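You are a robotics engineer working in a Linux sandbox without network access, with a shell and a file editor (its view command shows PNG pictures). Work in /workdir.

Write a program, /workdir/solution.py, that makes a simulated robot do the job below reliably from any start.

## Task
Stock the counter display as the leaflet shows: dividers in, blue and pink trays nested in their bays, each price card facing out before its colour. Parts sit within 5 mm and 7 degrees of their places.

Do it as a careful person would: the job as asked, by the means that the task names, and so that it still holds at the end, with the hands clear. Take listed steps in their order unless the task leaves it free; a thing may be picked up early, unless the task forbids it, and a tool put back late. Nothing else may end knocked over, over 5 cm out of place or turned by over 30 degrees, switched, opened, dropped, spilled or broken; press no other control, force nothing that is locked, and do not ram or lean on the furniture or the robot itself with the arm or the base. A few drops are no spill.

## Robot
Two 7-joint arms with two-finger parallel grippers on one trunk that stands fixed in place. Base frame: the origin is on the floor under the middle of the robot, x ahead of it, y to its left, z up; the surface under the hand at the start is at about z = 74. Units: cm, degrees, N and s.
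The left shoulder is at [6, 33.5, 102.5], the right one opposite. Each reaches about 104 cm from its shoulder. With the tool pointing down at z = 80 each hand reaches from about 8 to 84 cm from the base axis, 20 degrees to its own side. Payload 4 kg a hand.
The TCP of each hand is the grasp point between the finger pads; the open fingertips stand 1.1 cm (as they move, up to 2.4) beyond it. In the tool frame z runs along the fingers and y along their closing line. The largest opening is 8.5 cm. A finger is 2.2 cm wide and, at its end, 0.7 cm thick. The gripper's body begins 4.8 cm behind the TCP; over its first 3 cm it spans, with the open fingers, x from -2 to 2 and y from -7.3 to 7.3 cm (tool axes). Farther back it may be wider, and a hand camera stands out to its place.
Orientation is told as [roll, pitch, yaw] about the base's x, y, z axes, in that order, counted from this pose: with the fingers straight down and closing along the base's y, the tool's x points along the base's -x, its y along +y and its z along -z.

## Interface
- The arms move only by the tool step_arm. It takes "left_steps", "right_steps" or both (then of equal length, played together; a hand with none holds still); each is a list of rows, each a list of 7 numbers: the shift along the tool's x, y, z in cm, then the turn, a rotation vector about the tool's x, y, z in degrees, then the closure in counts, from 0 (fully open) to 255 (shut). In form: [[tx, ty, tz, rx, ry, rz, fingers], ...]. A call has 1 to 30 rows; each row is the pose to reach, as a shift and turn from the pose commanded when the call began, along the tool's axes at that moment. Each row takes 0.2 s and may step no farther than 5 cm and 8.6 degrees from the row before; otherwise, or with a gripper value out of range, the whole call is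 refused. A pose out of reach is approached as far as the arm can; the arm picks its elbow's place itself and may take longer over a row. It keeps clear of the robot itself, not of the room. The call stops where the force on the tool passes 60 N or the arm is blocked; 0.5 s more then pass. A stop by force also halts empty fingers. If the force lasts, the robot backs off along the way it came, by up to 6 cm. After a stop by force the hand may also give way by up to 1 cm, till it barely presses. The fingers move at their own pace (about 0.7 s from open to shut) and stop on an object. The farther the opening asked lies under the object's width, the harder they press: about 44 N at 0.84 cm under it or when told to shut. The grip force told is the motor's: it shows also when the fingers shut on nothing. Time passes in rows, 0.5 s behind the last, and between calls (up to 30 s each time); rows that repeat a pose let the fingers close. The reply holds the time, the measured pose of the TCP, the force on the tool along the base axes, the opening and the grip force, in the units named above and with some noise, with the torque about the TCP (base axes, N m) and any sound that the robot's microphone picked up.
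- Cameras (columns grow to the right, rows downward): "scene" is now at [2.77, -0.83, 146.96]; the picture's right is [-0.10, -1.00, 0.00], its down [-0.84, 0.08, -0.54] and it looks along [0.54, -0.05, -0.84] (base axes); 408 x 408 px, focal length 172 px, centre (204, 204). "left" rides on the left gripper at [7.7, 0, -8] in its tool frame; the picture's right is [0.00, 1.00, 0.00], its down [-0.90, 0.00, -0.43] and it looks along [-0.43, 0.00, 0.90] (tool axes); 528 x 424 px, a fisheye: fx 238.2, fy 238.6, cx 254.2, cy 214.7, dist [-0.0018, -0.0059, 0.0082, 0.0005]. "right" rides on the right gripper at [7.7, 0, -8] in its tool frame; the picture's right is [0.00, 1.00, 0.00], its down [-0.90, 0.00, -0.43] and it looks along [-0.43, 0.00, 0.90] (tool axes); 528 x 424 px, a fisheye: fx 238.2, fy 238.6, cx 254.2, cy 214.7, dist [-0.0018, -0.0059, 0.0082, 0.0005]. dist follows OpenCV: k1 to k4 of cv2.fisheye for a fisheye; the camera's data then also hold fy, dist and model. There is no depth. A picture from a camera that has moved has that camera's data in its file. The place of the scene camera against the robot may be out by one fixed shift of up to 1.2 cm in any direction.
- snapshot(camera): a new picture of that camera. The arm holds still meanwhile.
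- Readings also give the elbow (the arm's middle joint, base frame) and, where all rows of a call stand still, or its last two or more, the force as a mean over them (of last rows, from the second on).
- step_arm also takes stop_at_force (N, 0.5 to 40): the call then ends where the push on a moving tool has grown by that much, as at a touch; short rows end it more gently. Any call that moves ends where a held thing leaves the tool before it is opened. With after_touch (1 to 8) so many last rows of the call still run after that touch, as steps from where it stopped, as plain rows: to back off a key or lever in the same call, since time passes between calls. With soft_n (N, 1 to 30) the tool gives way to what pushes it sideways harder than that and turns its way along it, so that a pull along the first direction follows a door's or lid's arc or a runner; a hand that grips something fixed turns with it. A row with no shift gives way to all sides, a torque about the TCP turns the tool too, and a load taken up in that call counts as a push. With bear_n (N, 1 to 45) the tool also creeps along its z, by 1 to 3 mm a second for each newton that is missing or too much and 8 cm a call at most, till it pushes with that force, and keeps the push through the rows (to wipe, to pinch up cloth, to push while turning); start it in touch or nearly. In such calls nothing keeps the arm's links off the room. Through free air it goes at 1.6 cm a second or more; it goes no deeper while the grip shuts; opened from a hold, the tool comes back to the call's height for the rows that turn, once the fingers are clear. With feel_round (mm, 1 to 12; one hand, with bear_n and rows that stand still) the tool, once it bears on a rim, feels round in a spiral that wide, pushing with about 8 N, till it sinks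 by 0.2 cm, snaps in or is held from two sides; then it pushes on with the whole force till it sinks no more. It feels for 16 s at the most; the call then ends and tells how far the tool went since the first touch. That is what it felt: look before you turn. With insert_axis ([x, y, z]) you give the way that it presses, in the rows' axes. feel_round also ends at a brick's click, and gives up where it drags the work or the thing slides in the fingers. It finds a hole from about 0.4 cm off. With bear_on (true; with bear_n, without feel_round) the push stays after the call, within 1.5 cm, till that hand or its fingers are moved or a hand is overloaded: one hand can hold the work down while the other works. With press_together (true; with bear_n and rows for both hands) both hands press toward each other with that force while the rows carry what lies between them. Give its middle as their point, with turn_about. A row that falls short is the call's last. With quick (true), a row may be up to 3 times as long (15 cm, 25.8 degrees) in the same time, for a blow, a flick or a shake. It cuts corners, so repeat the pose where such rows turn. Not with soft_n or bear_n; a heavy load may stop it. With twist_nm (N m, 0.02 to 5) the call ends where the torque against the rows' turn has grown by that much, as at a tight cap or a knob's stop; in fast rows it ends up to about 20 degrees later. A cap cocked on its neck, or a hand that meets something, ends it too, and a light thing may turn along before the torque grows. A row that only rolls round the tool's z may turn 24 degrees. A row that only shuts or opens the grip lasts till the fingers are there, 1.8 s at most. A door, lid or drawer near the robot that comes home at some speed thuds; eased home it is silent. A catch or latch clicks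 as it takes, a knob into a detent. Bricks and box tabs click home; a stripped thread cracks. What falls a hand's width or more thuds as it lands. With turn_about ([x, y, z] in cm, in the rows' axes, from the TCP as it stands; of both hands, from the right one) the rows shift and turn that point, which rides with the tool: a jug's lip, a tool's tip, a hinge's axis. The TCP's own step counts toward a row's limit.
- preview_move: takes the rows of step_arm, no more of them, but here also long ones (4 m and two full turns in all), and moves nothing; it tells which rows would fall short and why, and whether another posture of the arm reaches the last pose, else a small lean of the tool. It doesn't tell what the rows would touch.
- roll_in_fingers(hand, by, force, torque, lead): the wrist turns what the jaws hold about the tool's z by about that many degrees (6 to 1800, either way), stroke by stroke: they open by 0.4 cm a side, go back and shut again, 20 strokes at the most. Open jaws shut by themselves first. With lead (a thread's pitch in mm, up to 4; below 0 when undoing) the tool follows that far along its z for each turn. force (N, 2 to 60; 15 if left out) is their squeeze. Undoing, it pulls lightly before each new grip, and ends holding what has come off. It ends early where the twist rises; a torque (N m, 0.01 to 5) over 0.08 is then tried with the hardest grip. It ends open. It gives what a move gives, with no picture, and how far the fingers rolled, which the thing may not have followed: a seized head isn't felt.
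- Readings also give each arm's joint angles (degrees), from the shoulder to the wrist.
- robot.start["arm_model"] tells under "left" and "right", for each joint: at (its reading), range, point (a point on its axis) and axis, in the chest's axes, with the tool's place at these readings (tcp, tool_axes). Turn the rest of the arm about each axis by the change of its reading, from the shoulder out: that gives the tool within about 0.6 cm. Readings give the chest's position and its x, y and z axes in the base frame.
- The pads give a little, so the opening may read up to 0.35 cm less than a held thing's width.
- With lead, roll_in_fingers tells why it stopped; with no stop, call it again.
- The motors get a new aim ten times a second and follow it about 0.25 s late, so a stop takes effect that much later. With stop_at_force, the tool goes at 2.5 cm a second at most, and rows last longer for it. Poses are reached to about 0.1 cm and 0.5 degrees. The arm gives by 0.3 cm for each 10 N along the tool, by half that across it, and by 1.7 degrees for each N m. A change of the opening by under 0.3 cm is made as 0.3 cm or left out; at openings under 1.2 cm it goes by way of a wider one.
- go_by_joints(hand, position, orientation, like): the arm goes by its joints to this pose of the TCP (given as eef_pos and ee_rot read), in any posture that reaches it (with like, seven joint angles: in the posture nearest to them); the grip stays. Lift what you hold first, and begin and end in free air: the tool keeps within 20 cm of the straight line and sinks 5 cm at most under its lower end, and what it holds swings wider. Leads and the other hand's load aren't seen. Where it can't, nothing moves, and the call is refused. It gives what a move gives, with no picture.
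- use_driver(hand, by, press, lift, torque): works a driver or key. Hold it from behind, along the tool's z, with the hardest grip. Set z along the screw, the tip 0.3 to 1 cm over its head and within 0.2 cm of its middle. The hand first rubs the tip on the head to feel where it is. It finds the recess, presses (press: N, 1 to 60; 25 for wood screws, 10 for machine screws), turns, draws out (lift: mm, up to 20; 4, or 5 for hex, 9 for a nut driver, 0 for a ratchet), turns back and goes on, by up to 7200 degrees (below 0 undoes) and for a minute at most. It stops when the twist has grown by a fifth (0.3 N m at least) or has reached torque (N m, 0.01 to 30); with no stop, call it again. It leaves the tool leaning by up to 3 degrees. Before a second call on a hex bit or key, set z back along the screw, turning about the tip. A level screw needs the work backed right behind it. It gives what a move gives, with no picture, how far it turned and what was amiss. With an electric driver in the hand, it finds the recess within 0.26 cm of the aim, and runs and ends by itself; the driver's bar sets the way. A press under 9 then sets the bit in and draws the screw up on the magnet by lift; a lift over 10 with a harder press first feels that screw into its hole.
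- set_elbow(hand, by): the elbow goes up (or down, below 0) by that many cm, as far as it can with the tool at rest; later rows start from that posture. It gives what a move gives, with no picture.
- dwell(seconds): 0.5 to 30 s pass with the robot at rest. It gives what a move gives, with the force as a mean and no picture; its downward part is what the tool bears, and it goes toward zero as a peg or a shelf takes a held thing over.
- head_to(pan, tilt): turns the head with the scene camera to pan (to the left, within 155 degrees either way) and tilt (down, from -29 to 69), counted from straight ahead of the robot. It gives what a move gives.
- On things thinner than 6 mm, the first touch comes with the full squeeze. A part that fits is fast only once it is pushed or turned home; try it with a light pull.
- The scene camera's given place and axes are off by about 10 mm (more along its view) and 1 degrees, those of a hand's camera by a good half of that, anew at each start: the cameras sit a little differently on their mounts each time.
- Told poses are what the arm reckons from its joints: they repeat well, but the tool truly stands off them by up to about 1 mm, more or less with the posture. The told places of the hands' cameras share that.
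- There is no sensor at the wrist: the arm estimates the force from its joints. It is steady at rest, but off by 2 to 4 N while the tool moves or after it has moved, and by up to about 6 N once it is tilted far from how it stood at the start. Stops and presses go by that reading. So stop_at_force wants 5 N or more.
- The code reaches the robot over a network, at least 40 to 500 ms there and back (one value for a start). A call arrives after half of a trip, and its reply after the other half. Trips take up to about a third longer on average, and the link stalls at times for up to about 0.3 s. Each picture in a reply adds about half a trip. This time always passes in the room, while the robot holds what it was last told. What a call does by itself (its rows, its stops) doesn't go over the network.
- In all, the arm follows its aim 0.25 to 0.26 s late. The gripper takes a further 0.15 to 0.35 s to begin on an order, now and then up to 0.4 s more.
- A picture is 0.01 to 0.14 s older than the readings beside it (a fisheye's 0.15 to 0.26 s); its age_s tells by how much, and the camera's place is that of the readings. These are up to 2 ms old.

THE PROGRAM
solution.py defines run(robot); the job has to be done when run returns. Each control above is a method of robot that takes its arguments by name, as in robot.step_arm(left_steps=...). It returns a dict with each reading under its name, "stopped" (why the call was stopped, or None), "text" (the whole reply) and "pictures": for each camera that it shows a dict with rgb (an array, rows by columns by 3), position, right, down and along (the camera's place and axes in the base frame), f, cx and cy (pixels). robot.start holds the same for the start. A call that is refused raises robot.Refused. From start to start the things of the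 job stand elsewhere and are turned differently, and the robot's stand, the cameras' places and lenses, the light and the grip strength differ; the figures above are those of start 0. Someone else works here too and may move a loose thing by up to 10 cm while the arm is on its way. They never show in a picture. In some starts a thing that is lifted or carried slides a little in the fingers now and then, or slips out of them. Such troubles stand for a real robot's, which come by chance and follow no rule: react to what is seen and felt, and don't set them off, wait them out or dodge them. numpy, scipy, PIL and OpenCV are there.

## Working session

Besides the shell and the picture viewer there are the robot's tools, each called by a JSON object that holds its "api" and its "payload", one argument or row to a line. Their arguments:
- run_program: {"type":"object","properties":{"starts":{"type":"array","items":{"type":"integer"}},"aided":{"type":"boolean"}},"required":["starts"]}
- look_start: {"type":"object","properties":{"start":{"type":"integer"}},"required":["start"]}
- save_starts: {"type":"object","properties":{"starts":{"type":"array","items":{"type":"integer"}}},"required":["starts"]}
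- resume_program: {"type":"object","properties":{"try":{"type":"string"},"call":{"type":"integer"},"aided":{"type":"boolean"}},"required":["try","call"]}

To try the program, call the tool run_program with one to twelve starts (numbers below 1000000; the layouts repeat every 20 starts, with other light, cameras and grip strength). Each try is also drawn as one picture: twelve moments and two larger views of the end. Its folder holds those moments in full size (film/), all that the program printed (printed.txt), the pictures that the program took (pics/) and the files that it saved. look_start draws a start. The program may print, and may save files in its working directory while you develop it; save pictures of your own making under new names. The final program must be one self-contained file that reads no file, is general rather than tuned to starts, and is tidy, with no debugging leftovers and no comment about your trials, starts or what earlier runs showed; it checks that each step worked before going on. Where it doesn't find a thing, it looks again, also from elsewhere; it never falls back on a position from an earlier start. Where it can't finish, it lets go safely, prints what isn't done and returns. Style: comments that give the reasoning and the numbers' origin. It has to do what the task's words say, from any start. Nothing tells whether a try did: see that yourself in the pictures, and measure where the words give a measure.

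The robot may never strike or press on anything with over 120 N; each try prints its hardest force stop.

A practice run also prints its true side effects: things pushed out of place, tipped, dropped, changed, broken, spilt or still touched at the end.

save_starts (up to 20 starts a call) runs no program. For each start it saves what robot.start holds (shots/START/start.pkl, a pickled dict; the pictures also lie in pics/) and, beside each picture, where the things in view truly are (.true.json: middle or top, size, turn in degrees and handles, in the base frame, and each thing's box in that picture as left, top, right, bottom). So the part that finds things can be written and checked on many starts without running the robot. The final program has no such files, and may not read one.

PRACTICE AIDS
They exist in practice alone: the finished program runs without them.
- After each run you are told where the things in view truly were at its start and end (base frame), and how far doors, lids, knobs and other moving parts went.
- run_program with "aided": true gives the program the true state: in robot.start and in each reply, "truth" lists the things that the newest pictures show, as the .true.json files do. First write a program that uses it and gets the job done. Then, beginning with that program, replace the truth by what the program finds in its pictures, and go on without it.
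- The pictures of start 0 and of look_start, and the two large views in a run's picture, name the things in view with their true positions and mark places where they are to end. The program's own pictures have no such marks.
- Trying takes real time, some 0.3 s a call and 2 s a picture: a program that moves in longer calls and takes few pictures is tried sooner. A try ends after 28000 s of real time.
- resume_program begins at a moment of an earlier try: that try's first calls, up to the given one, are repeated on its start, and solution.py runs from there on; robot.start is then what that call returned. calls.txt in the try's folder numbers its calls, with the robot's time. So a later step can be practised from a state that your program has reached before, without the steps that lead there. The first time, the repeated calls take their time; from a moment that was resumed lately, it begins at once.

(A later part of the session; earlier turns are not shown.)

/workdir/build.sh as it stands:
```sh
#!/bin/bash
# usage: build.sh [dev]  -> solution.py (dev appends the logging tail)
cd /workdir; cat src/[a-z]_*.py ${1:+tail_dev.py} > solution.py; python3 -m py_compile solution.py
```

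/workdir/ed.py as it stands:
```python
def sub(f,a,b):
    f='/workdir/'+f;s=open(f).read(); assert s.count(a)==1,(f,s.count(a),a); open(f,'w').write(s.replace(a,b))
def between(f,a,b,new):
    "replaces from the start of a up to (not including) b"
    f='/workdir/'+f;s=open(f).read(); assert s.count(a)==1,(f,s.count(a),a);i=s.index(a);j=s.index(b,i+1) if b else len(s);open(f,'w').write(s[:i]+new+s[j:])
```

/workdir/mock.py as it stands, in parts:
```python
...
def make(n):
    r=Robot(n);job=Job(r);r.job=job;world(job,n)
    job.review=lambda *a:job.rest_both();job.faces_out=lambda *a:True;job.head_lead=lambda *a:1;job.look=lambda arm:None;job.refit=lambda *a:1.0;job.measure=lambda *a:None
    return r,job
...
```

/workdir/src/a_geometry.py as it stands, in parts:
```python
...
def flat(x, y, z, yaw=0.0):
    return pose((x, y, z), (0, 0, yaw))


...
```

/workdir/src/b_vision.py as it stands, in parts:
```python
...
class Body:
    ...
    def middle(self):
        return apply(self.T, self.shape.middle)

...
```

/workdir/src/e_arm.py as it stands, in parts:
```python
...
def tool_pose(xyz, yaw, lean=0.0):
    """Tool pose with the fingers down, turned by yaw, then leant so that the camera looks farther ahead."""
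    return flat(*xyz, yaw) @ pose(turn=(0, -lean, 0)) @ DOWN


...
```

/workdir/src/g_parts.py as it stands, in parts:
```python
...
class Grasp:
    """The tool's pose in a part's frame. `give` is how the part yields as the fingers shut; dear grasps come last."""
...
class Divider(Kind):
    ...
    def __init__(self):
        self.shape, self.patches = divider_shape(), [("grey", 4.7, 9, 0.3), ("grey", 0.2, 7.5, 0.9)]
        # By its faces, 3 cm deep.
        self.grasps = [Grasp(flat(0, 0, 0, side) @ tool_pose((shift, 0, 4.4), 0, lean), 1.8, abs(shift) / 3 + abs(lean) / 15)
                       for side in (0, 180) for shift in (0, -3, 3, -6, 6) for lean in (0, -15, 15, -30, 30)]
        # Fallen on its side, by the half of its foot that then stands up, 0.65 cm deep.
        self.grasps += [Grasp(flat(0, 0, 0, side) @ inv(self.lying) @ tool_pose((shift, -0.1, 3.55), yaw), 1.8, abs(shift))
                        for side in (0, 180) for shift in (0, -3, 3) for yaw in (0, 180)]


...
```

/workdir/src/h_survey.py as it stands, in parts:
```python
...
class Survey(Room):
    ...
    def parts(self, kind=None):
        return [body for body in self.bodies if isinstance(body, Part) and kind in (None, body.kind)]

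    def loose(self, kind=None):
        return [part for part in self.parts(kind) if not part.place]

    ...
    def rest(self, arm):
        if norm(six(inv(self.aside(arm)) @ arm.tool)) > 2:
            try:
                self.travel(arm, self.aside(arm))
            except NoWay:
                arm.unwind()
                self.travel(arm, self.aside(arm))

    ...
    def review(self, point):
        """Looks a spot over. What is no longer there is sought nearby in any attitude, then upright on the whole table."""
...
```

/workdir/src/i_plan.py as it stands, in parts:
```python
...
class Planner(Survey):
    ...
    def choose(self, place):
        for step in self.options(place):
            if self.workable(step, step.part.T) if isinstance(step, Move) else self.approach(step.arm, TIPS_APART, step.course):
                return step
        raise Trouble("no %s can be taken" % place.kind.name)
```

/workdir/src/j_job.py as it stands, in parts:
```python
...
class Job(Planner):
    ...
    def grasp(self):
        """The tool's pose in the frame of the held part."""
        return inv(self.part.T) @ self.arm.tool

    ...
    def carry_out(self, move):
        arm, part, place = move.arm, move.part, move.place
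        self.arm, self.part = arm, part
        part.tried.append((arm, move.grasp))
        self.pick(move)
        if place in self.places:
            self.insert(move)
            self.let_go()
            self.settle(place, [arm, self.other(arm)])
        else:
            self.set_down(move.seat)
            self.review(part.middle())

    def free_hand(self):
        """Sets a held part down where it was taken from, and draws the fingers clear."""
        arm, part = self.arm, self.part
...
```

```bash
cd /workdir && cat src/a_geometry.py src/d_search.py; cat t54.py; cat m.sh; cat mock.py
```

```text
import itertools

import cv2
import numpy as np
from numpy.lib.stride_tricks import sliding_window_view
from scipy.ndimage import gaussian_filter1d, maximum_filter, minimum_filter
from scipy.sparse.csgraph import dijkstra
from scipy.spatial import ConvexHull
from scipy.spatial.transform import Rotation
from scipy.stats import qmc

inv = np.linalg.inv
norm = np.linalg.norm


# ---------------------------------------------------------------- poses (4 x 4 matrices; cm and degrees)

def pose(xyz=(0, 0, 0), turn=(0, 0, 0)):
    """The pose with this origin and this rotation vector."""
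    T = np.eye(4)
    T[:3, :3] = Rotation.from_rotvec(np.asarray(turn, float), degrees=True).as_matrix()
    T[:3, 3] = xyz
    return T


def flat(x, y, z, yaw=0.0):
    return pose((x, y, z), (0, 0, yaw))


def shifted(T, by):
    """T moved along the base's axes."""
    return pose(by) @ T


def raised(T, height):
    return shifted(T, (0, 0, height))


def six(T):
    """Shift and rotation vector of a pose."""
    return np.r_[T[:3, 3], Rotation.from_matrix(T[:3, :3]).as_rotvec(degrees=True)]


def apply(T, points):
    return np.asarray(points, float) @ T[:3, :3].T + T[:3, 3]


def carried(poses, points):
    """The points at each of the poses (poses x points x 3)."""
    return np.einsum("nij,mj->nmi", poses[:, :3, :3], points) + poses[:, None, :3, 3]


def bearing(v):
    return np.degrees(np.arctan2(v[1], v[0]))


def heading(T):
    return bearing(T[:, 0])


def wrap(angle, period=360.0):
    return (angle + period / 2) % period - period / 2


def unit(v):
    return v / (norm(v, axis=-1, keepdims=True) + 1e-12)


DOWN = np.diag([-1.0, 1.0, -1.0, 1.0])      # the tool's axes at orientation [0, 0, 0]


# ---------------------------------------------------------------- finding things by their colour

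CELL = 0.4      # cm per cell of the maps of the table
TABLE = 74.0    # its nominal height
TABLE_AREA = ((12, 108), (-80, 72))


def chroma(rgb):
    rgb = np.asarray(rgb, np.float32) + 2
    return np.log(rgb[..., [0, 2]] / rgb[..., [1]])


def tint_shares(view):
    """For each tint, how much each pixel has of it; and which pixels count (not the robot's own hand)."""
    pixels = view.grid(4)
    hidden = np.isfinite(cast(view.hiding, view.T[:3, 3], view.rays(pixels.reshape(-1, 2)))[0])
    free = cv2.resize((view.shows(pixels) & ~hidden.reshape(pixels.shape[:2])).astype(np.float32), view.rgb.shape[1::-1])
    smooth = cv2.GaussianBlur(view.rgb, (0, 0), 0.7)
    # The bare table is darker than the things on it, so the commonest darker colour tells the picture's colour cast.
    spots = view.project(np.stack(np.meshgrid(np.arange(36, 80), np.arange(-60, 60), TABLE), -1)[:, :, 0])
    seen = np.vstack([TINTS["table"], sample(smooth, spots)[view.shows(spots) & (sample(free, spots) > 0.9)]])
    bare = chroma(seen[seen.sum(1) <= np.median(seen.sum(1))])
    brown = np.median(bare, axis=0)
    for _ in range(6):
        weight = np.exp(-0.5 * ((bare - brown) ** 2).sum(1) / 0.05 ** 2) + 1e-9
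        brown = weight @ bare / weight.sum()
    colours = chroma(smooth) + chroma(TINTS["table"]) - brown
    nearness = {name: np.exp(-norm(colours - chroma(tint), axis=-1) / 0.03) for name, tint in TINTS.items()}
    total = sum(nearness.values())
    nearness["any"] = total - nearness["table"]
    return {name: (free * near / total).astype(np.float32) for name, near in nearness.items()}, free


def tint_map(views, tint, points):
    """How surely each point lies in a thing of this tint: all views that show the point must show the tint there."""
    share, count = np.zeros(points.shape[:2]), np.zeros(points.shape[:2])
    for view in views:
        view.tints = view.tints or tint_shares(view)
        pixels = view.project(points)
        weight = view.shows(pixels) * unit(view.T[:3, 3] - points)[..., 2] ** 2     # steep views are seldom blocked
        share += weight * sample(view.tints[0][tint], pixels)
        count += weight * sample(view.tints[1], pixels)
    return ((share / (count + 0.05)) ** 3).astype(np.float32)


def candidates(views, patches, table, yaws, area=TABLE_AREA, sides=((1, 0), (0, -1), (0, 1), (-1, 0))):
    """Level poses, best first, at which the patches show their tints and the strips beside them do not.

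    A patch is a level rectangle about the thing's origin: (tint, height, half length in x, half length in y).
    """
    xs, ys = (np.arange(*span, CELL) for span in area)
    maps = [tint_map(views, tint, np.stack(np.meshgrid(xs, ys, table + height, indexing="ij"), -1)[:, :, 0])
            for tint, height, *_ in patches]
    best, best_yaw = np.full((len(xs), len(ys)), -1.0), np.zeros((len(xs), len(ys)))
    for yaw in yaws:
        score = 0
        for tints, (_, _, *halves) in zip(maps, patches):
            size = int((norm(halves) + 2.5) / CELL)
            local = np.stack(np.mgrid[-size:size + 1, -size:size + 1], -1) * CELL @ flat(0, 0, 0, yaw)[:2, :2]

            def mean(middle, extent):
                kernel = np.clip(0.5 + (extent - abs(local - middle)).min(-1) / CELL, 0, 1)
                return cv2.filter2D(tints, -1, kernel / kernel.sum(), borderType=cv2.BORDER_REPLICATE)

            strips = [mean(np.multiply(side, np.add(halves, 1.1)), np.where(side, 0.5, halves)) for side in sides]
            score += mean(0, np.array(halves)) - 0.5 * (np.max(strips, 0) + np.mean(strips, 0))
        best_yaw[score > best] = yaw
        best = np.maximum(best, score)
    best = (best / len(patches)).astype(np.float32)
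    peaks = np.argwhere((best == cv2.dilate(best, np.ones((9, 9)))) & (best > 0.08))
    peaks = peaks[np.argsort(-best[tuple(peaks.T)])]
    return [(best[i, j], flat(xs[i], ys[j], table, best_yaw[i, j])) for i, j in peaks]


def hue(rgb):
    """A colour as three numbers. Brightness counts little, since lamps and shadows change it."""
    return np.concatenate([chroma(rgb), 0.15 * np.log(rgb.sum(-1, keepdims=True) + 6)], -1)


def strangeness(view, shape, scene):
    """Two maps at half size: how much more a pixel looks like the shape than like the scene, and the scene's depth."""
    pixels, scene = view.grid(2), [*scene, *view.hiding]
    depth = cast(scene, view.T[:3, 3], view.rays(pixels.reshape(-1, 2)))[0].reshape(pixels.shape[:2])
    known, seen = hue(view.colours(scene, pixels)), hue(sample(cv2.blur(view.rgb, (2, 2)), pixels))
    usable = view.shows(pixels) & np.isfinite(known).all(-1) & (depth < 80)
    seen -= np.median((seen - known)[usable], axis=0)
    own = np.min([norm(seen - hue(solid.colour), axis=-1) for solid in shape.solids], axis=0)
    gain = np.where(usable, np.tanh((norm(seen - known, axis=-1) - own) / 0.06), 0)
    return gain.astype(np.float32), np.minimum(depth, 999).astype(np.float32)


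def tumbled(views, shape, scene, point):
    """The pose, in any attitude and within 16 cm of a point on the table, that covers most of what the scene lacks."""
    maps = [strangeness(view, shape, scene) for view in views]
    sizes = np.array([ConvexHull(solid.corners).area for solid in shape.solids])
    inside = [RANDOM.dirichlet([0.3] * len(solid.corners)) @ solid.corners - shape.middle
              for solid in RANDOM.choice(shape.solids, 150, p=sizes / sizes.sum())]

    def cover(points):
        gains = []
        for view, (gain, depth) in zip(views, maps):
            pixels = (view.project(points) - 0.5) / 2
            hidden = norm(points - view.T[:3, 3], axis=-1) > sample(depth, pixels) + 0.3
            gains.append(np.where(hidden, -0.1, sample(gain, pixels)))
        return np.mean(gains, axis=0)

    def merit(rows):
        turns = Rotation.from_rotvec(rows[:, 3:], degrees=True).as_matrix()
        return cover(inside @ turns.transpose(0, 2, 1) + rows[:, None, :3]).mean(1)

    cloud = point + RANDOM.uniform((-16, -16, 0), (16, 16, 8), (200, 200, 3))
    weight = cover(cloud).ravel().clip(0.01) ** 4
    middles = RANDOM.choice(cloud.reshape(-1, 3), 200, p=weight / weight.sum())
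    best = evolve(merit, np.hstack([middles, RANDOM.uniform(-130, 130, (200, 3))]), 100)[0]
    return pose(best[:3], best[3:]) @ pose(-shape.middle)
from mock import *
import replay,dev
run,call,scall='024_start210',430,None
S=pickle.load(open(f'runs/{run}/states.pkl','rb'));print(list(S));tr=pickle.load(open(f'runs/{run}/trace.pkl','rb'))
r,job=make(10);j2=replay.state(run,430);job.bodies=j2.bodies;job.places=j2.places;job.cards=j2.cards;job.display,job.top=j2.display,j2.top
rd=[t for t in tr if t[0]<=call][-1][2];r.state.update(rd)
for a in job.arms: a.read(r.state);a.sent=a.tool;print(a.name,a.tool[:3,3],a.joints)
print(six(job.top.T),six(job.display.T))
card=job.loose(job.places[10].kind)[0];pl=job.places[10]
_w=Job.workable
def workable(self,move,T):
    arm, taking, (stop, *onward) = move.arm, self.taking(move.grasp, T), self.placing(move, move.grasp.tool)
    ap = self.approach(arm, move.grasp.opening, taking)
    print(T[:2,3],card.kind.grasps.index(move.grasp),ap and ap.joints.round(),end=' ')
    if ap:
        print(len(list(self.ways(arm, ap.joints, taking[-1], stop, move.part, move.grasp.tool, onward))),len(list(self.ways(arm, ap.joints, taking[-1], stop, move.part, move.grasp.tool))),[round(yaw_and_tilt(x)[0]) for x in (taking[-1],stop,*onward)],end='')
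    print()
    return _w(self,move,T)
Job.workable=workable
print(job.ledge(card,pl))
print('-----');job.rest(job.arms[0]);print(job.arms[0].joints.round());print(job.ledge(card,pl))
T=job.top.T @ flat(0,-13, 0.08, 180) @ pose((OVERHANG - 4.6, 0, 0), (0, 90, 0)) @ flat(0, 0, 0, 90 + 90 * np.sign(card.T[2,0]))
for g in (0,45):
  m=Move(card,pl,job.arms[0],card.kind.grasps[g],job.display.T@pl.seat);arm=m.arm
  taking,(stop,*onward)=job.taking(m.grasp,T),job.placing(m,m.grasp.tool);ap=job.approach(arm,1.5,taking)
  if not ap: continue
  keep=JOINT_RANGE.copy();JOINT_RANGE[:]=[[-999]*7,[999]*7]
  for spin in (0,-360):
   for bow in ((0,0,0),(10,0,0)):
    J=ap.joints;Js=[]
    for P in Way(arm,taking[-1],stop,taking[-1][2,3]+4,spin,bow).poses(0.6): J=arm.follow(J,[P])[0];Js.append(J)
    print(g,spin,bow,np.min(Js,0).round(),np.max(Js,0).round())
  JOINT_RANGE[:]=keep
cd /workdir; (python3 mock.py 0 1 2 3 4 5 6 7 8 9 >a.txt 2>&1 & python3 mock.py 10 11 12 13 14 15 16 17 18 19 > b.txt 2>&1; wait); cat a.txt b.txt | cut -c1-200
"planner test without pictures: perfect arm, true poses"
from dev import *
import sys,re
class Robot:
    class Refused(Exception): pass
    def __init__(s,n):
        s.start=pickle.load(open(f'shots/{n}/start.pkl','rb'));s.state={k:v for k,v in s.start.items() if k!='pictures'};s.rows=0;s.calls=0
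    def preview_move(s,**k):
        assert all(len(v)<=30 for v in k.values()),'too many rows'
        return {'text':'every row is in reach'}
    def step_arm(s,**k):
        for arm in s.job.arms:
            rows=k.get(arm.name+'_steps')
            if not rows: continue
            P=np.array([arm.sent@pose(r[:3],r[3:6]) for r in rows]);Q=np.array([arm.sent,*P])
            for a,b in zip(Q,Q[1:]):
                d=six(inv(a)@b)
                assert norm(d[:3])<=5 and norm(d[3:])<=8.6,d
            T=P[-1];n=arm.name;keep=JOINT_RANGE.copy();JOINT_RANGE[:]=[[-999]*7,[999]*7];J,El,_=arm.follow(arm.joints,np.repeat(P,2,0));JOINT_RANGE[:]=keep
            if (J<keep[0]-4).any() or (J>keep[1]+4).any(): print('   joints out',n,J.round())
            s.state[n+'_eef_pos']=T[:3,3];s.state[n+'_ee_rot']=Rotation.from_matrix((T@DOWN)[:3,:3]).as_euler('xyz',degrees=True)
            s.state[n+'_joint angles']=J;s.state[n+'_elbow']=El[-1];s.state[n+'_opening']=arm.asked or 0.3
            s.rows+=len(rows);s.calls+=1
        return {**s.state,'stopped':None,'text':''}
    def set_elbow(s,hand,by):
        arm=[a for a in s.job.arms if a.name==hand][0];keep=JOINT_RANGE.copy();JOINT_RANGE[:]=[[-999]*7,[999]*7];s.calls+=1;s.elbows+=1
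        J=arm.joints;best=arm.follow(J,[arm.tool]*3)
        for sign in (1,-1):
            while True:
                c=arm.follow(best[0]+[0,0,2*sign,0,0,0,0],[arm.tool]*4)
                if c[1][-1,2]<=best[1][-1,2]+1e-3 or abs(c[0][6])>175: break
                best=c
        JOINT_RANGE[:]=keep;s.state[hand+'_joint angles']=best[0];s.state[hand+'_elbow']=best[1][-1]
        return {**s.state,'stopped':None,'text':''}
    elbows=0
    def go_by_joints(s,hand,position,orientation,like):
        arm=[a for a in s.job.arms if a.name==hand][0];T=tool_pose(position,0);keep=JOINT_RANGE.copy();JOINT_RANGE[:]=[[-999]*7,[999]*7]
        J,El,_=arm.follow(np.array(like,float),[T]*12);JOINT_RANGE[:]=keep;print('   unwind',hand)
        s.state.update({hand+'_eef_pos':T[:3,3],hand+'_ee_rot':[0,0,0],hand+'_joint angles':J,hand+'_elbow':El[-1]})
        return {**s.state,'stopped':None,'text':''}
def world(job,n,rng=None):
    T=truth(n);get=lambda k:[t for t in T if k in t['name']]
    D=get('display')[0]['centre'];job.display=Body(DISPLAY,flat(D[0]+.3,D[1],74),'display');job.top=Body(TOP,job.display.T@flat(-29,70,0),'table');job.bodies=[job.display,job.top,Body(STAND,np.eye(4),'stand')]
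    L=get('leaflet');L=L[0] if L else dict(centre=(D[0]+30,D[1]+3,0),yaw=-90)
    job.bodies+=[Body(LEAFLET,flat(L['centre'][0],L['centre'][1],74,L['yaw']+90)@flat(-2.9,0,0),'leaflet'),Body(CARTON,job.display.T@flat(32,-47,0),'carton')]
    K={k.name:k for k in job.kinds};p=off.load(f'shots/{n}/pics/000_scene.png')
    for t in get('divider'): job.bodies.append(Part(K['divider'],flat(*t['centre'][:2],74,t['yaw'])))
    j=[t for t in json.load(open(f'shots/{n}/pics/000_scene.true.json'))['things'] if 'tray' in t['name']]
    assert len(j)==7
    for i,t in enumerate(j): job.bodies.append(Part(K['blue tray' if i<4 else 'pink tray'],flat(*t['centre'][:2],74,t['yaw']+90)))
    j=[t for t in json.load(open(f'shots/{n}/pics/000_scene.true.json'))['things'] if 'card' in t['name']] 
    if len(j)<2: j=get('card')
    if len(j)<2: j=[dict(centre=(D[0]+12,D[1]-38),yaw=-90),dict(centre=(D[0]+7,D[1]-38),yaw=-90)];print('   (cards guessed)')
    for nm,t in zip(('blue card','pink card'),j): job.bodies.append(Part(K[nm],flat(*t['centre'][:2],74.8,t['yaw']+90)))
    job.bodies.append(Body(BLOCK,flat(*np.mean([t['centre'][:2] for t in j],0),74,j[0]['yaw']+90),'block'))
def make(n):
    r=Robot(n);job=Job(r);r.job=job;world(job,n)
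    job.review=lambda *a:job.rest_both();job.faces_out=lambda *a:True;job.head_lead=lambda *a:1;job.look=lambda arm:None;job.refit=lambda *a:1.0;job.measure=lambda *a:None
    return r,job
def go(n,verbose=False,change=None):
    r,job=make(n);out=[];t=time.time()
    if change: change(job)
    for arm in job.arms: job.rest(arm)
    for place in job.places:
        try:
            for _ in range(4):
                m=job.choose(place);job.carry_out(m);out.append(m.arm.name[0]+str(m.part.kind.grasps.index(m.grasp))+('' if m.place is place else '(shunt %s %s)'%(m.part.name,m.place.seat[:2,3])))
                if m.place is place: break
            else: raise Trouble('loop')
        except Trouble as e:
            import traceback;tb=[f.name for f in traceback.extract_tb(e.__traceback__)][1:]
            out.append('FAIL %s %s %s'%(place.kind.name,tb,e));break
    else:
        for arm in job.arms: job.rest(arm)
    print(n,' '.join(out),'| rows',r.rows,'calls',r.calls,'elbows',r.elbows,'cpu %.0f'%(time.time()-t),flush=True)
    return job
if __name__=='__main__':
    for n in map(int,sys.argv[1:]) if sys.argv[1:] else range(20): go(n)
```

```bash
cd /workdir && cp -r src old/src_028 && python3 - <<'E'
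from ed import *
sub('src/g_parts.py','''        # By its faces, 3 cm deep.
        self.grasps = [Grasp(flat(0, 0, 0, side) @ tool_pose((shift, 0, 4.4), 0, lean), 1.8, abs(shift) / 3 + abs(lean) / 15)
                       for side in (0, 180) for shift in (0, -3, 3, -6, 6) for lean in (0, -15, 15, -30, 30)]
''','''        # By its faces, 3 cm deep.
        self.grasps = [Grasp(flat(0, 0, 0, side) @ tool_pose((shift, 0, 4.4), 0, lean), 1.8, abs(shift) / 3 + abs(lean) / 15)
                       for side in (0, 180) for shift in (0, -3, 3, -6, 6) for lean in (0, -15, 15, -30, 30)]
        # Foot to foot with another one, there is only room for the fingertips, and barely opened.
        self.grasps += [Grasp(flat(0, 0, 0, side) @ tool_pose((shift, 0, height), 0), 1.0, height + abs(shift) / 3)
                        for side in (0, 180) for shift in (0, -3, 3) for height in (4.9, 6.4)]
''')
E
cat tail_dev.py; cat mkexp.py; cat replay.py
```

```text
# ---- development logging
import functools, time as _time, pickle as _pickle
np.set_printoptions(precision=2, suppress=True, linewidth=200)
_log = open("log.txt", "w"); _state = dict(calls=0, t=0, depth=0, truth=[], trace=[])
def log(*a): print("%3d %5.0f " % (_state["calls"], _state["t"]) + "  " * _state["depth"], *a, file=_log, flush=True)
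def _fmt(x):
    if isinstance(x, Body): return "%s%s" % (x.name, six(x.T))
    if isinstance(x, Arm): return x.name
    if isinstance(x, Place): return "place%s" % x.seat[:3, 3]
    if isinstance(x, Kind): return x.name
    if isinstance(x, np.ndarray): return str(six(x)[:3]) if x.shape == (4, 4) else str(x)
    if isinstance(x, (list, tuple)): return "[%d]" % len(x) if len(x) > 5 or any(isinstance(v, View) for v in x) else "(" + ", ".join(map(_fmt, x)) + ")"
    if isinstance(x, float): return "%.2f" % x
    return str(x)
def _wrap(cls, name, after=None, before=False):
    f = getattr(cls, name)
    @functools.wraps(f)
    def g(self, *a, **k):
        if before: log(name, *map(_fmt, a))
        _state["depth"] += 1
        try: r = f(self, *a, **k)
        except Exception as e:
            _state["depth"] -= 1; log(name, "RAISED", repr(e)); raise
        _state["depth"] -= 1
        if after: after(self, r, *a, **k)
        return r
    setattr(cls, name, g)
DROPS = []     # (word, index of the step_arm call while holding, fraction of its rows)
def _inject(f, k):
    job = _state.get("job"); arm = job and job.arm
    if not (arm and arm.holds() and arm.name + "_steps" in k):
        if not (arm and arm.holds()): _state["held"] = 0
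        return f(**k)
    _state["held"] = _state.get("held", 0) + 1
    if not (DROPS and DROPS[0][0] in job.part.name and DROPS[0][1] == _state["held"]): return f(**k)
    rows = k[arm.name + "_steps"]; i = int(DROPS.pop(0)[2] * len(rows)); rows = rows + rows[-1:] * 4
    rows = rows[:i] + [r[:6] + [215] for r in rows[i:i + 3]]
    f(**{**k, arm.name + "_steps": rows[:30]}); _state["calls"] += 1
    r = f(**{arm.name + "_steps": [[0] * 6 + [255]] * 4}); r["stopped"] = "INJECTED drop"
    return r
class _Robot:
    def __init__(s, r): s._r = r; s.start = r.start; s.Refused = r.Refused
    def __getattr__(s, n):
        f = getattr(s._r, n)
        def g(**k):
            r = _inject(f, k) if n == "step_arm" else f(**k); _state["calls"] += 1; _state["t"] = r.get("time", _state["t"])
            if "left_joint angles" in r: _state["trace"].append((_state["calls"], n, {k: v for k, v in r.items() if k.startswith(("left_", "right_"))}))
            if r.get("truth"): _state["truth"] = r["truth"]
            odd = [l for l in r["text"].split("\n") if any(w in l for w in ("sound", "heard", "thud", "reach", "short"))]
            if n == "set_elbow": return r
            if n == "preview_move": "every row" in r["text"] or log("  preview", r["text"][:130])
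            elif r["stopped"] or odd: log("!!", (r["stopped"] or "")[:90], odd, "" if "as much as was asked" in (r["stopped"] or "") else r["text"].replace("\n", " | "))
            return r
        return g
def _true(body):
    c = apply(body.T, (body.shape.outline.min(0) + body.shape.outline.max(0)) / 2)
    T = [t for t in _state["truth"] if body.name.split()[-1] in t["name"]]
    if not T: return ""
    t = min(T, key=lambda t: norm(c - t["centre"])); return "true-est %s yaw %s tilt %s" % (np.array(t["centre"]) - c, t["yaw"], t["tilt"])
_wrap(Survey, "refit", lambda s, r, b, v, *a: log("refit", _fmt(b), len(v), "share %.2f" % r, _true(b)))
_wrap(Survey, "calibrate", lambda s, r, *a: (log("calibrate", r, _fmt(s.display), [six(x.mount) for x in s.arms]), _pickle.dump((s.display.T, {x.name: x.mount for x in s.arms}), open("cal.pkl", "wb"))))
_wrap(Job, "choose", lambda s, r, *a: log("choose", _fmt((r.part, r.arm, r.part.kind.grasps.index(r.grasp), r.place, r.cost)) if isinstance(r, Move) else "stroke " + _fmt((r.part, r.arm, r.course[1], r.course[2])) + " yaw %.0f -> %.0f" % (yaw_and_tilt(r.course[1])[0], yaw_and_tilt(r.course[2])[0])))
_wrap(Job, "settle", lambda s, r, p, *a: log("filled", np.array(s.part.miss(s.seat(p, s.part.T)))))
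_wrap(Job, "carry_out"); _wrap(Job, "recover", before=True)
_wrap(Job, "workable", lambda s, r, m, T: r or log("not workable", m.arm.name, T[:2, 3], m.part.kind.grasps.index(m.grasp)))
_wrap(Job, "push", lambda s, r, k: log("pushed", s.arm.tool[:3, 3], s.arm.joints.round()))
_wrap(Job, "locate", lambda s, r, p, v: log("located" if p in s.bodies else "NOT located", p.name, p.middle(), "up", p.T[2, :3], _true(p)))
_wrap(Job, "ledge", lambda s, r, *a: log("ledge", r is not None and apply(inv(s.top.T) @ r, (0, 0, 2.3))))
_wrap(Job, "head_lead", lambda s, r, *a: log("head_lead %.2f" % r))
def _keep(name):
    f = getattr(Job, name)
    def g(s, place):
        _state["job"] = s
        _state.setdefault("states", {})[_state["calls"]] = dict(action=name, place=s.places.index(place), table=s.table, mounts=[a.mount for a in s.arms], asked=[a.asked for a in s.arms], arm=s.arm and s.arm.name, home=s.home,
            bodies=[(b.name, b.T, getattr(b, "place", None) and s.places.index(b.place) + 1, b is s.part, b in s.lost) for b in s.bodies + s.lost])
        _pickle.dump(_state["states"], open("states.pkl", "wb"))
        return f(s, place)
    setattr(Job, name, g)
_keep("advance"); _keep("recover")
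_wrap(Job, "shift_part", lambda s, r, goal, *a, **k: log("shift", r, "off", six(inv(goal) @ s.part.T), "z %.2f" % (s.part.T[2, 3] - s.table), "open", s.arm.opening, "j", s.arm.joints.round()))
_wrap(Job, "free_hand", before=True); _wrap(Survey, "review", before=True); _wrap(Survey, "overview", before=True)
_wrap(Survey, "faces_out", lambda s, r, *a: log("faces_out", r))
_mh = Job.measure
def _measure(s, views, play, frame, *a):
    arm, part = s.arm, s.part
    T0, D0 = part.T, s.display.T; _state["fits"] = 0
    _state.setdefault("measures", []).append(dict(call=_state["calls"], play=play, frame=frame, part=part.number, stack=[b.number for b in (a[0] if a else [])], views=[(v.arm.name, v.T, [(h.T, x.opening) for h, x in zip(v.hiding, s.arms)]) for v in views],
        bodies=[(b.name, b.number, b.T, getattr(b, "place", None) and s.places.index(b.place) + 1) for b in s.bodies], truth=_state["truth"]))
    try: return _mh(s, views, play, frame, *a)
    finally: log("held:" if arm.holds() else "seated:", six(inv(frame) @ part.T @ inv(T0) @ frame), "D", six(inv(D0) @ s.display.T)[[0, 1, 2, 5]], "share %.2f/%.2f" % (_ag(views[-1:], part, s.bodies), _ag(views, s.display, s.bodies)), "fits", _state["fits"], _true(part), "" if arm.holds() else "est %s" % apply(inv(s.display.T) @ part.T, (0, 0, 0)))
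Job.measure = _measure
_wrap(Job, "slide_tray", before=True)
_wrap(Job, "release_height", lambda s, r, *a: s.arm and s.arm.holds() and log("short", r))
_ag = agreement
_fit = fit
def fit(*a):
    _state["fits"] = _state.get("fits", 0) + 1
    return _fit(*a)
_run = run
def run(robot):
    t = _time.process_time()
    try: _run(_Robot(robot))
    finally: log("cpu", _time.process_time() - t); _pickle.dump(_state["trace"], open("trace.pkl", "wb")); _pickle.dump(_state.get("measures"), open("measures.pkl", "wb"))
"usage: mkexp.py RUN CALL 'DROPS' [n_places] [grasp index]; builds solution.py that resumes RUN at CALL"
import sys,pickle,base64,os,subprocess,numpy as np
run,call,drops=sys.argv[1],int(sys.argv[2]),sys.argv[3];n=int(sys.argv[4]) if sys.argv[4:] else 12
subprocess.run(['./build.sh','dev'])
code='\nDROPS[:] = %s\n'%drops
if run!='-':
    if os.path.exists(f'runs/{run}/states.pkl'): S=pickle.load(open(f'runs/{run}/states.pkl','rb'))[call]
    else:
        m=[m for m in pickle.load(open(f'runs/{run}/measures.pkl','rb')) if m['call']<=call][-1];D,M=pickle.load(open(f'runs/{run}/cal.pkl','rb'))
        B=[[nm,T,pl,num==m['part'],False] for nm,num,T,pl in m['bodies']];k=sum(bool(b[2]) for b in B)
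        S=dict(action='advance',table=D[2,3],mounts=[M['left'],M['right']],asked=[8.5,8.5],arm=None,home=None,bodies=B)
        if m['call']==call or m['play'][3]==3:
            for b in B:
                if b[3]: b[2],b[3]=k+1,False
            k+=1
        S['place']=k
        if sys.argv[5:]: S.update(action='recover',slip=sys.argv[5].split(','))
    s0=pickle.load(open('shots/0/start.pkl','rb'));S['model']={k:s0[k] for k in('arm_model','chest position')}
    code+='''
import base64 as _b
def _run(robot):
    S = _pickle.loads(_b.b64decode(%r)); _state["calls"] = %d
    robot.start = {**S["model"], **robot.dwell(seconds=0.5)}
    job = Job(robot); K = {k.name: k for k in job.kinds}
    shapes = dict(display=DISPLAY, table=TOP, stand=STAND, leaflet=LEAFLET, carton=CARTON, block=BLOCK)
    for name, T, pl, cur, lost in S["bodies"]:
        b = Part(K[name], T) if name in K else Body(shapes[name], T, name)
        if pl: b.place = job.places[pl - 1]
        if cur: job.part = b
        (job.lost if lost else job.bodies).append(b)
    job.display, job.top = job.bodies[:2]; job.table, job.home = S["table"], S["home"]
    for a, m, o in zip(job.arms, S["mounts"], S["asked"]):
        a.mount, a.asked = m, o
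        if a.name == S["arm"]: job.arm = a
    place = job.places[S["place"]]
    if "slip" in S:
        job.arm = job.arms[S["slip"][0] == "right"]; job.arm.asked = 0
        job.part = job.part or job.loose(place.kind)[0]; job.part.T = job.arm.tool @ inv(place.kind.grasps[int(S["slip"][1])].tool)
    try:
        if S["action"] == "recover": job.recover(place)
        for place in job.places[S["place"]:][:%d]:
            if not job.filled(place): job.stock(place)
    except Trouble as t: print("Stopping:", t)
    for arm in job.arms: job.withdraw(arm)
    print("filled", sum(map(job.filled, job.places)))
'''%(base64.b64encode(pickle.dumps(S)),call,n)
open('solution.py','a').write(code)
from dev import *
class R0:
    class Refused(Exception): pass
    start=pickle.load(open('shots/0/start.pkl','rb'))
def measures(run): return pickle.load(open(f'runs/{run}/measures.pkl','rb'))
def rebuild(run,m):
    job=Job(R0);K={k.name:k for k in job.kinds};S={'display':DISPLAY,'walls':Shape([box((0,1),(0,1),(-9,-8),UNKNOWN)],1),'table':TOP,'stand':STAND,'leaflet':LEAFLET,'carton':CARTON,'block':BLOCK};B={}
    for name,num,T,pl in m['bodies']:
        b=Part(K[name],T) if name in K else Body(S[name],T,name)
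        if pl: b.place=job.places[pl-1]
        B[num]=b;job.bodies.append(b)
    job.display=job.bodies[0];job.table=job.display.T[2,3];job.part=B[m['part']]
    P=pic_of_call(run);calls=[c for c in P if c<=m['call']][-len(m['views']):];V=[]
    for c,(an,T,hid) in zip(calls,m['views']):
        v=view_at(run,c);v.T=T;v.hiding=[Body(gripper_shape(o),h) for h,o in hid];V.append(v)
    return job,V,[B[n] for n in m['stack']]
def err(part,m):
    c=apply(part.T,(part.shape.outline.min(0)+part.shape.outline.max(0))/2)
    T=[t for t in m['truth'] if part.name.split()[-1] in t['name']]
    return np.array(min(T,key=lambda t:norm(c-t['centre']))['centre'])-c if T else np.zeros(3)
def at(run,call): 
    m=[m for m in measures(run) if m['call']==call][0];return (m,*rebuild(run,m))
def state(run,call):
    S=pickle.load(open(f'runs/{run}/states.pkl','rb'))[call]
    job=Job(R0);K={k.name:k for k in job.kinds};shapes=dict(display=DISPLAY,table=TOP,stand=STAND,leaflet=LEAFLET,carton=CARTON,block=BLOCK)
    for name,T,pl,cur,lost in S['bodies']:
        b=Part(K[name],T) if name in K else Body(shapes[name],T,name)
        if pl: b.place=job.places[pl-1]
        if cur: job.part=b
        (job.lost if lost else job.bodies).append(b)
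    job.display,job.top=job.bodies[:2];job.table=S['table']
    return job
def views_to(run,call,n=3,opening=8.5):
    return [view_at(run,c,opening) for c in [c for c in pic_of_call(run) if c<=call][-n:]]
```

```bash
cd /workdir && python3 - <<'E'
from ed import *
sub('src/g_parts.py','''        # Foot to foot with another one, there is only room for the fingertips, and barely opened.
        self.grasps += [Grasp(flat(0, 0, 0, side) @ tool_pose((shift, 0, height), 0), 1.0, height + abs(shift) / 3)
                        for side in (0, 180) for shift in (0, -3, 3) for height in (4.9, 6.4)]
''','''        # Close beside another one, there is only room for fingers that are barely open.
        self.grasps += [Grasp(flat(0, 0, 0, side) @ tool_pose((shift, 0, 4.4), 0, lean), 1.0, 4 + abs(shift) / 3 + abs(lean) / 15)
                        for side in (0, 180) for shift in (0, -3, 3) for lean in (0, -20, 20)]
''')
sub('src/j_job.py','''        self.review(part.middle())
        for self.part in self.loose(place.kind):''','''        self.review(part.middle())
        for unseen in self.lost[:1]:        # it would be in the way, so it gets a second look, from other sides
            self.review(unseen.middle())
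        for self.part in self.loose(place.kind):''')
E
cat > t58.py <<'E'
from mock import *
r,job=make(17)
ds=job.parts(job.places[0].kind)
ds[0].T=flat(32.11,-10.94,74,-109);ds[1].T=flat(30.16,-9.43,74,-109);job.bodies.remove(ds[2])
for a in job.arms: job.rest(a)
for pl in job.places[:2]:
    m=job.choose(pl);print(m.part.T[:2,3],m.arm.name,m.part.kind.grasps.index(m.grasp),m.grasp.opening,m.cost,m.place is pl);job.carry_out(m)
E
./build.sh && python3 t58.py && bash m.sh
```

```text
[ 32.11 -10.94] right 50 1.0 10.215955804046011 True
[30.16 -9.43] right 0 1.8 4.3611544603876915 True
0 r0 r0 l0 l21 r16 r2 r2 r14 l22 r0 r7 r1 | rows 2359 calls 208 elbows 6 cpu 14
1 r0 r25 l25 l7 l7 l7 r13 r0 l21 r2 r0 r0 | rows 2432 calls 213 elbows 8 cpu 12
2 r25 l25 l10 r0 r14 l7 r0 r0 l13 l7 r0 r0 | rows 2411 calls 212 elbows 7 cpu 15
3 r0 l25 l25 l7 l21 r0 l21 r16 r18 r35 r0 r0 | rows 2506 calls 215 elbows 8 cpu 13
4 r0 r0 l25 l21 l21 r14 l7 r2 l21 l11 r0 r0 | rows 2537 calls 218 elbows 9 cpu 14
5 r0 l0 l0 r0 l7 l9 l21 l7 l3 r0 r0 r0 | rows 2391 calls 218 elbows 11 cpu 14
6 r0 l0 l35 l9 r0 r18 r0 l9 l14 r49 r0 r0 | rows 2450 calls 211 elbows 7 cpu 10
7 r25 l25 l25 l21 l21 r0 l8 r14 r35 r35 r0 r0 | rows 2555 calls 222 elbows 8 cpu 13
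8 r0 l0 l35 l21 r14 l21 l21 r2 l16 r35 r0 r0 | rows 2410 calls 215 elbows 9 cpu 14
9 r0 r0 l10 l23 l21 l7 l8 r14 l15 r2 r0 r0 | rows 2471 calls 215 elbows 10 cpu 13
10 r0 r0 l0 r0 l7 l21 r2 r0 l21 l7 r0 r0 | rows 2451 calls 215 elbows 8 cpu 15
11 r0 r0 l0 l7 r16 r0 l7 l7 l21 r13 r0 r0 | rows 2530 calls 222 elbows 8 cpu 14
12 r0 r0 r0 l21 l7 l7 l8 r16 l25 r27 r0 r0 | rows 2401 calls 214 elbows 8 cpu 12
13 r0 r0 l10 r14 l21 l21 r16 r0 l25 l7 r0 r0 | rows 2429 calls 214 elbows 10 cpu 14
14 r0 r35 l25 r0 l7 l9 l7 r14 l7 r4 r0 r0 | rows 2430 calls 212 elbows 9 cpu 13
15 r0 r0 l0 l7 l21 r0 r16 r14 l7 r0 r0 r0 | rows 2541 calls 219 elbows 9 cpu 14
16 r0 r0 r27 l7 r16 l7 r16 r0 l21 r13 r0 r0 | rows 2426 calls 216 elbows 11 cpu 10
17 r0 r0 r25 r0 l21 l21 l7 r0 l7 l7 r0 r0 | rows 2364 calls 214 elbows 7 cpu 12
18 r0 r0 r35 l21 l7 l9 l14 r2 r2 r13 r0 r0 | rows 2480 calls 215 elbows 10 cpu 12
19 r0 r0 l0 l7 l21 r14 l8 l7 l42 r2 r0 r0 | rows 2503 calls 218 elbows 10 cpu 14
```

```bash
cd /workdir && ./build.sh dev && grep -n "^DROPS" solution.py && cp -r src old/src_029 && ls runs | tail -3
```

```text
1868:DROPS = []     # (word, index of the step_arm call while holding, fraction of its rows)
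027_start217
028_start205
028_start217
```

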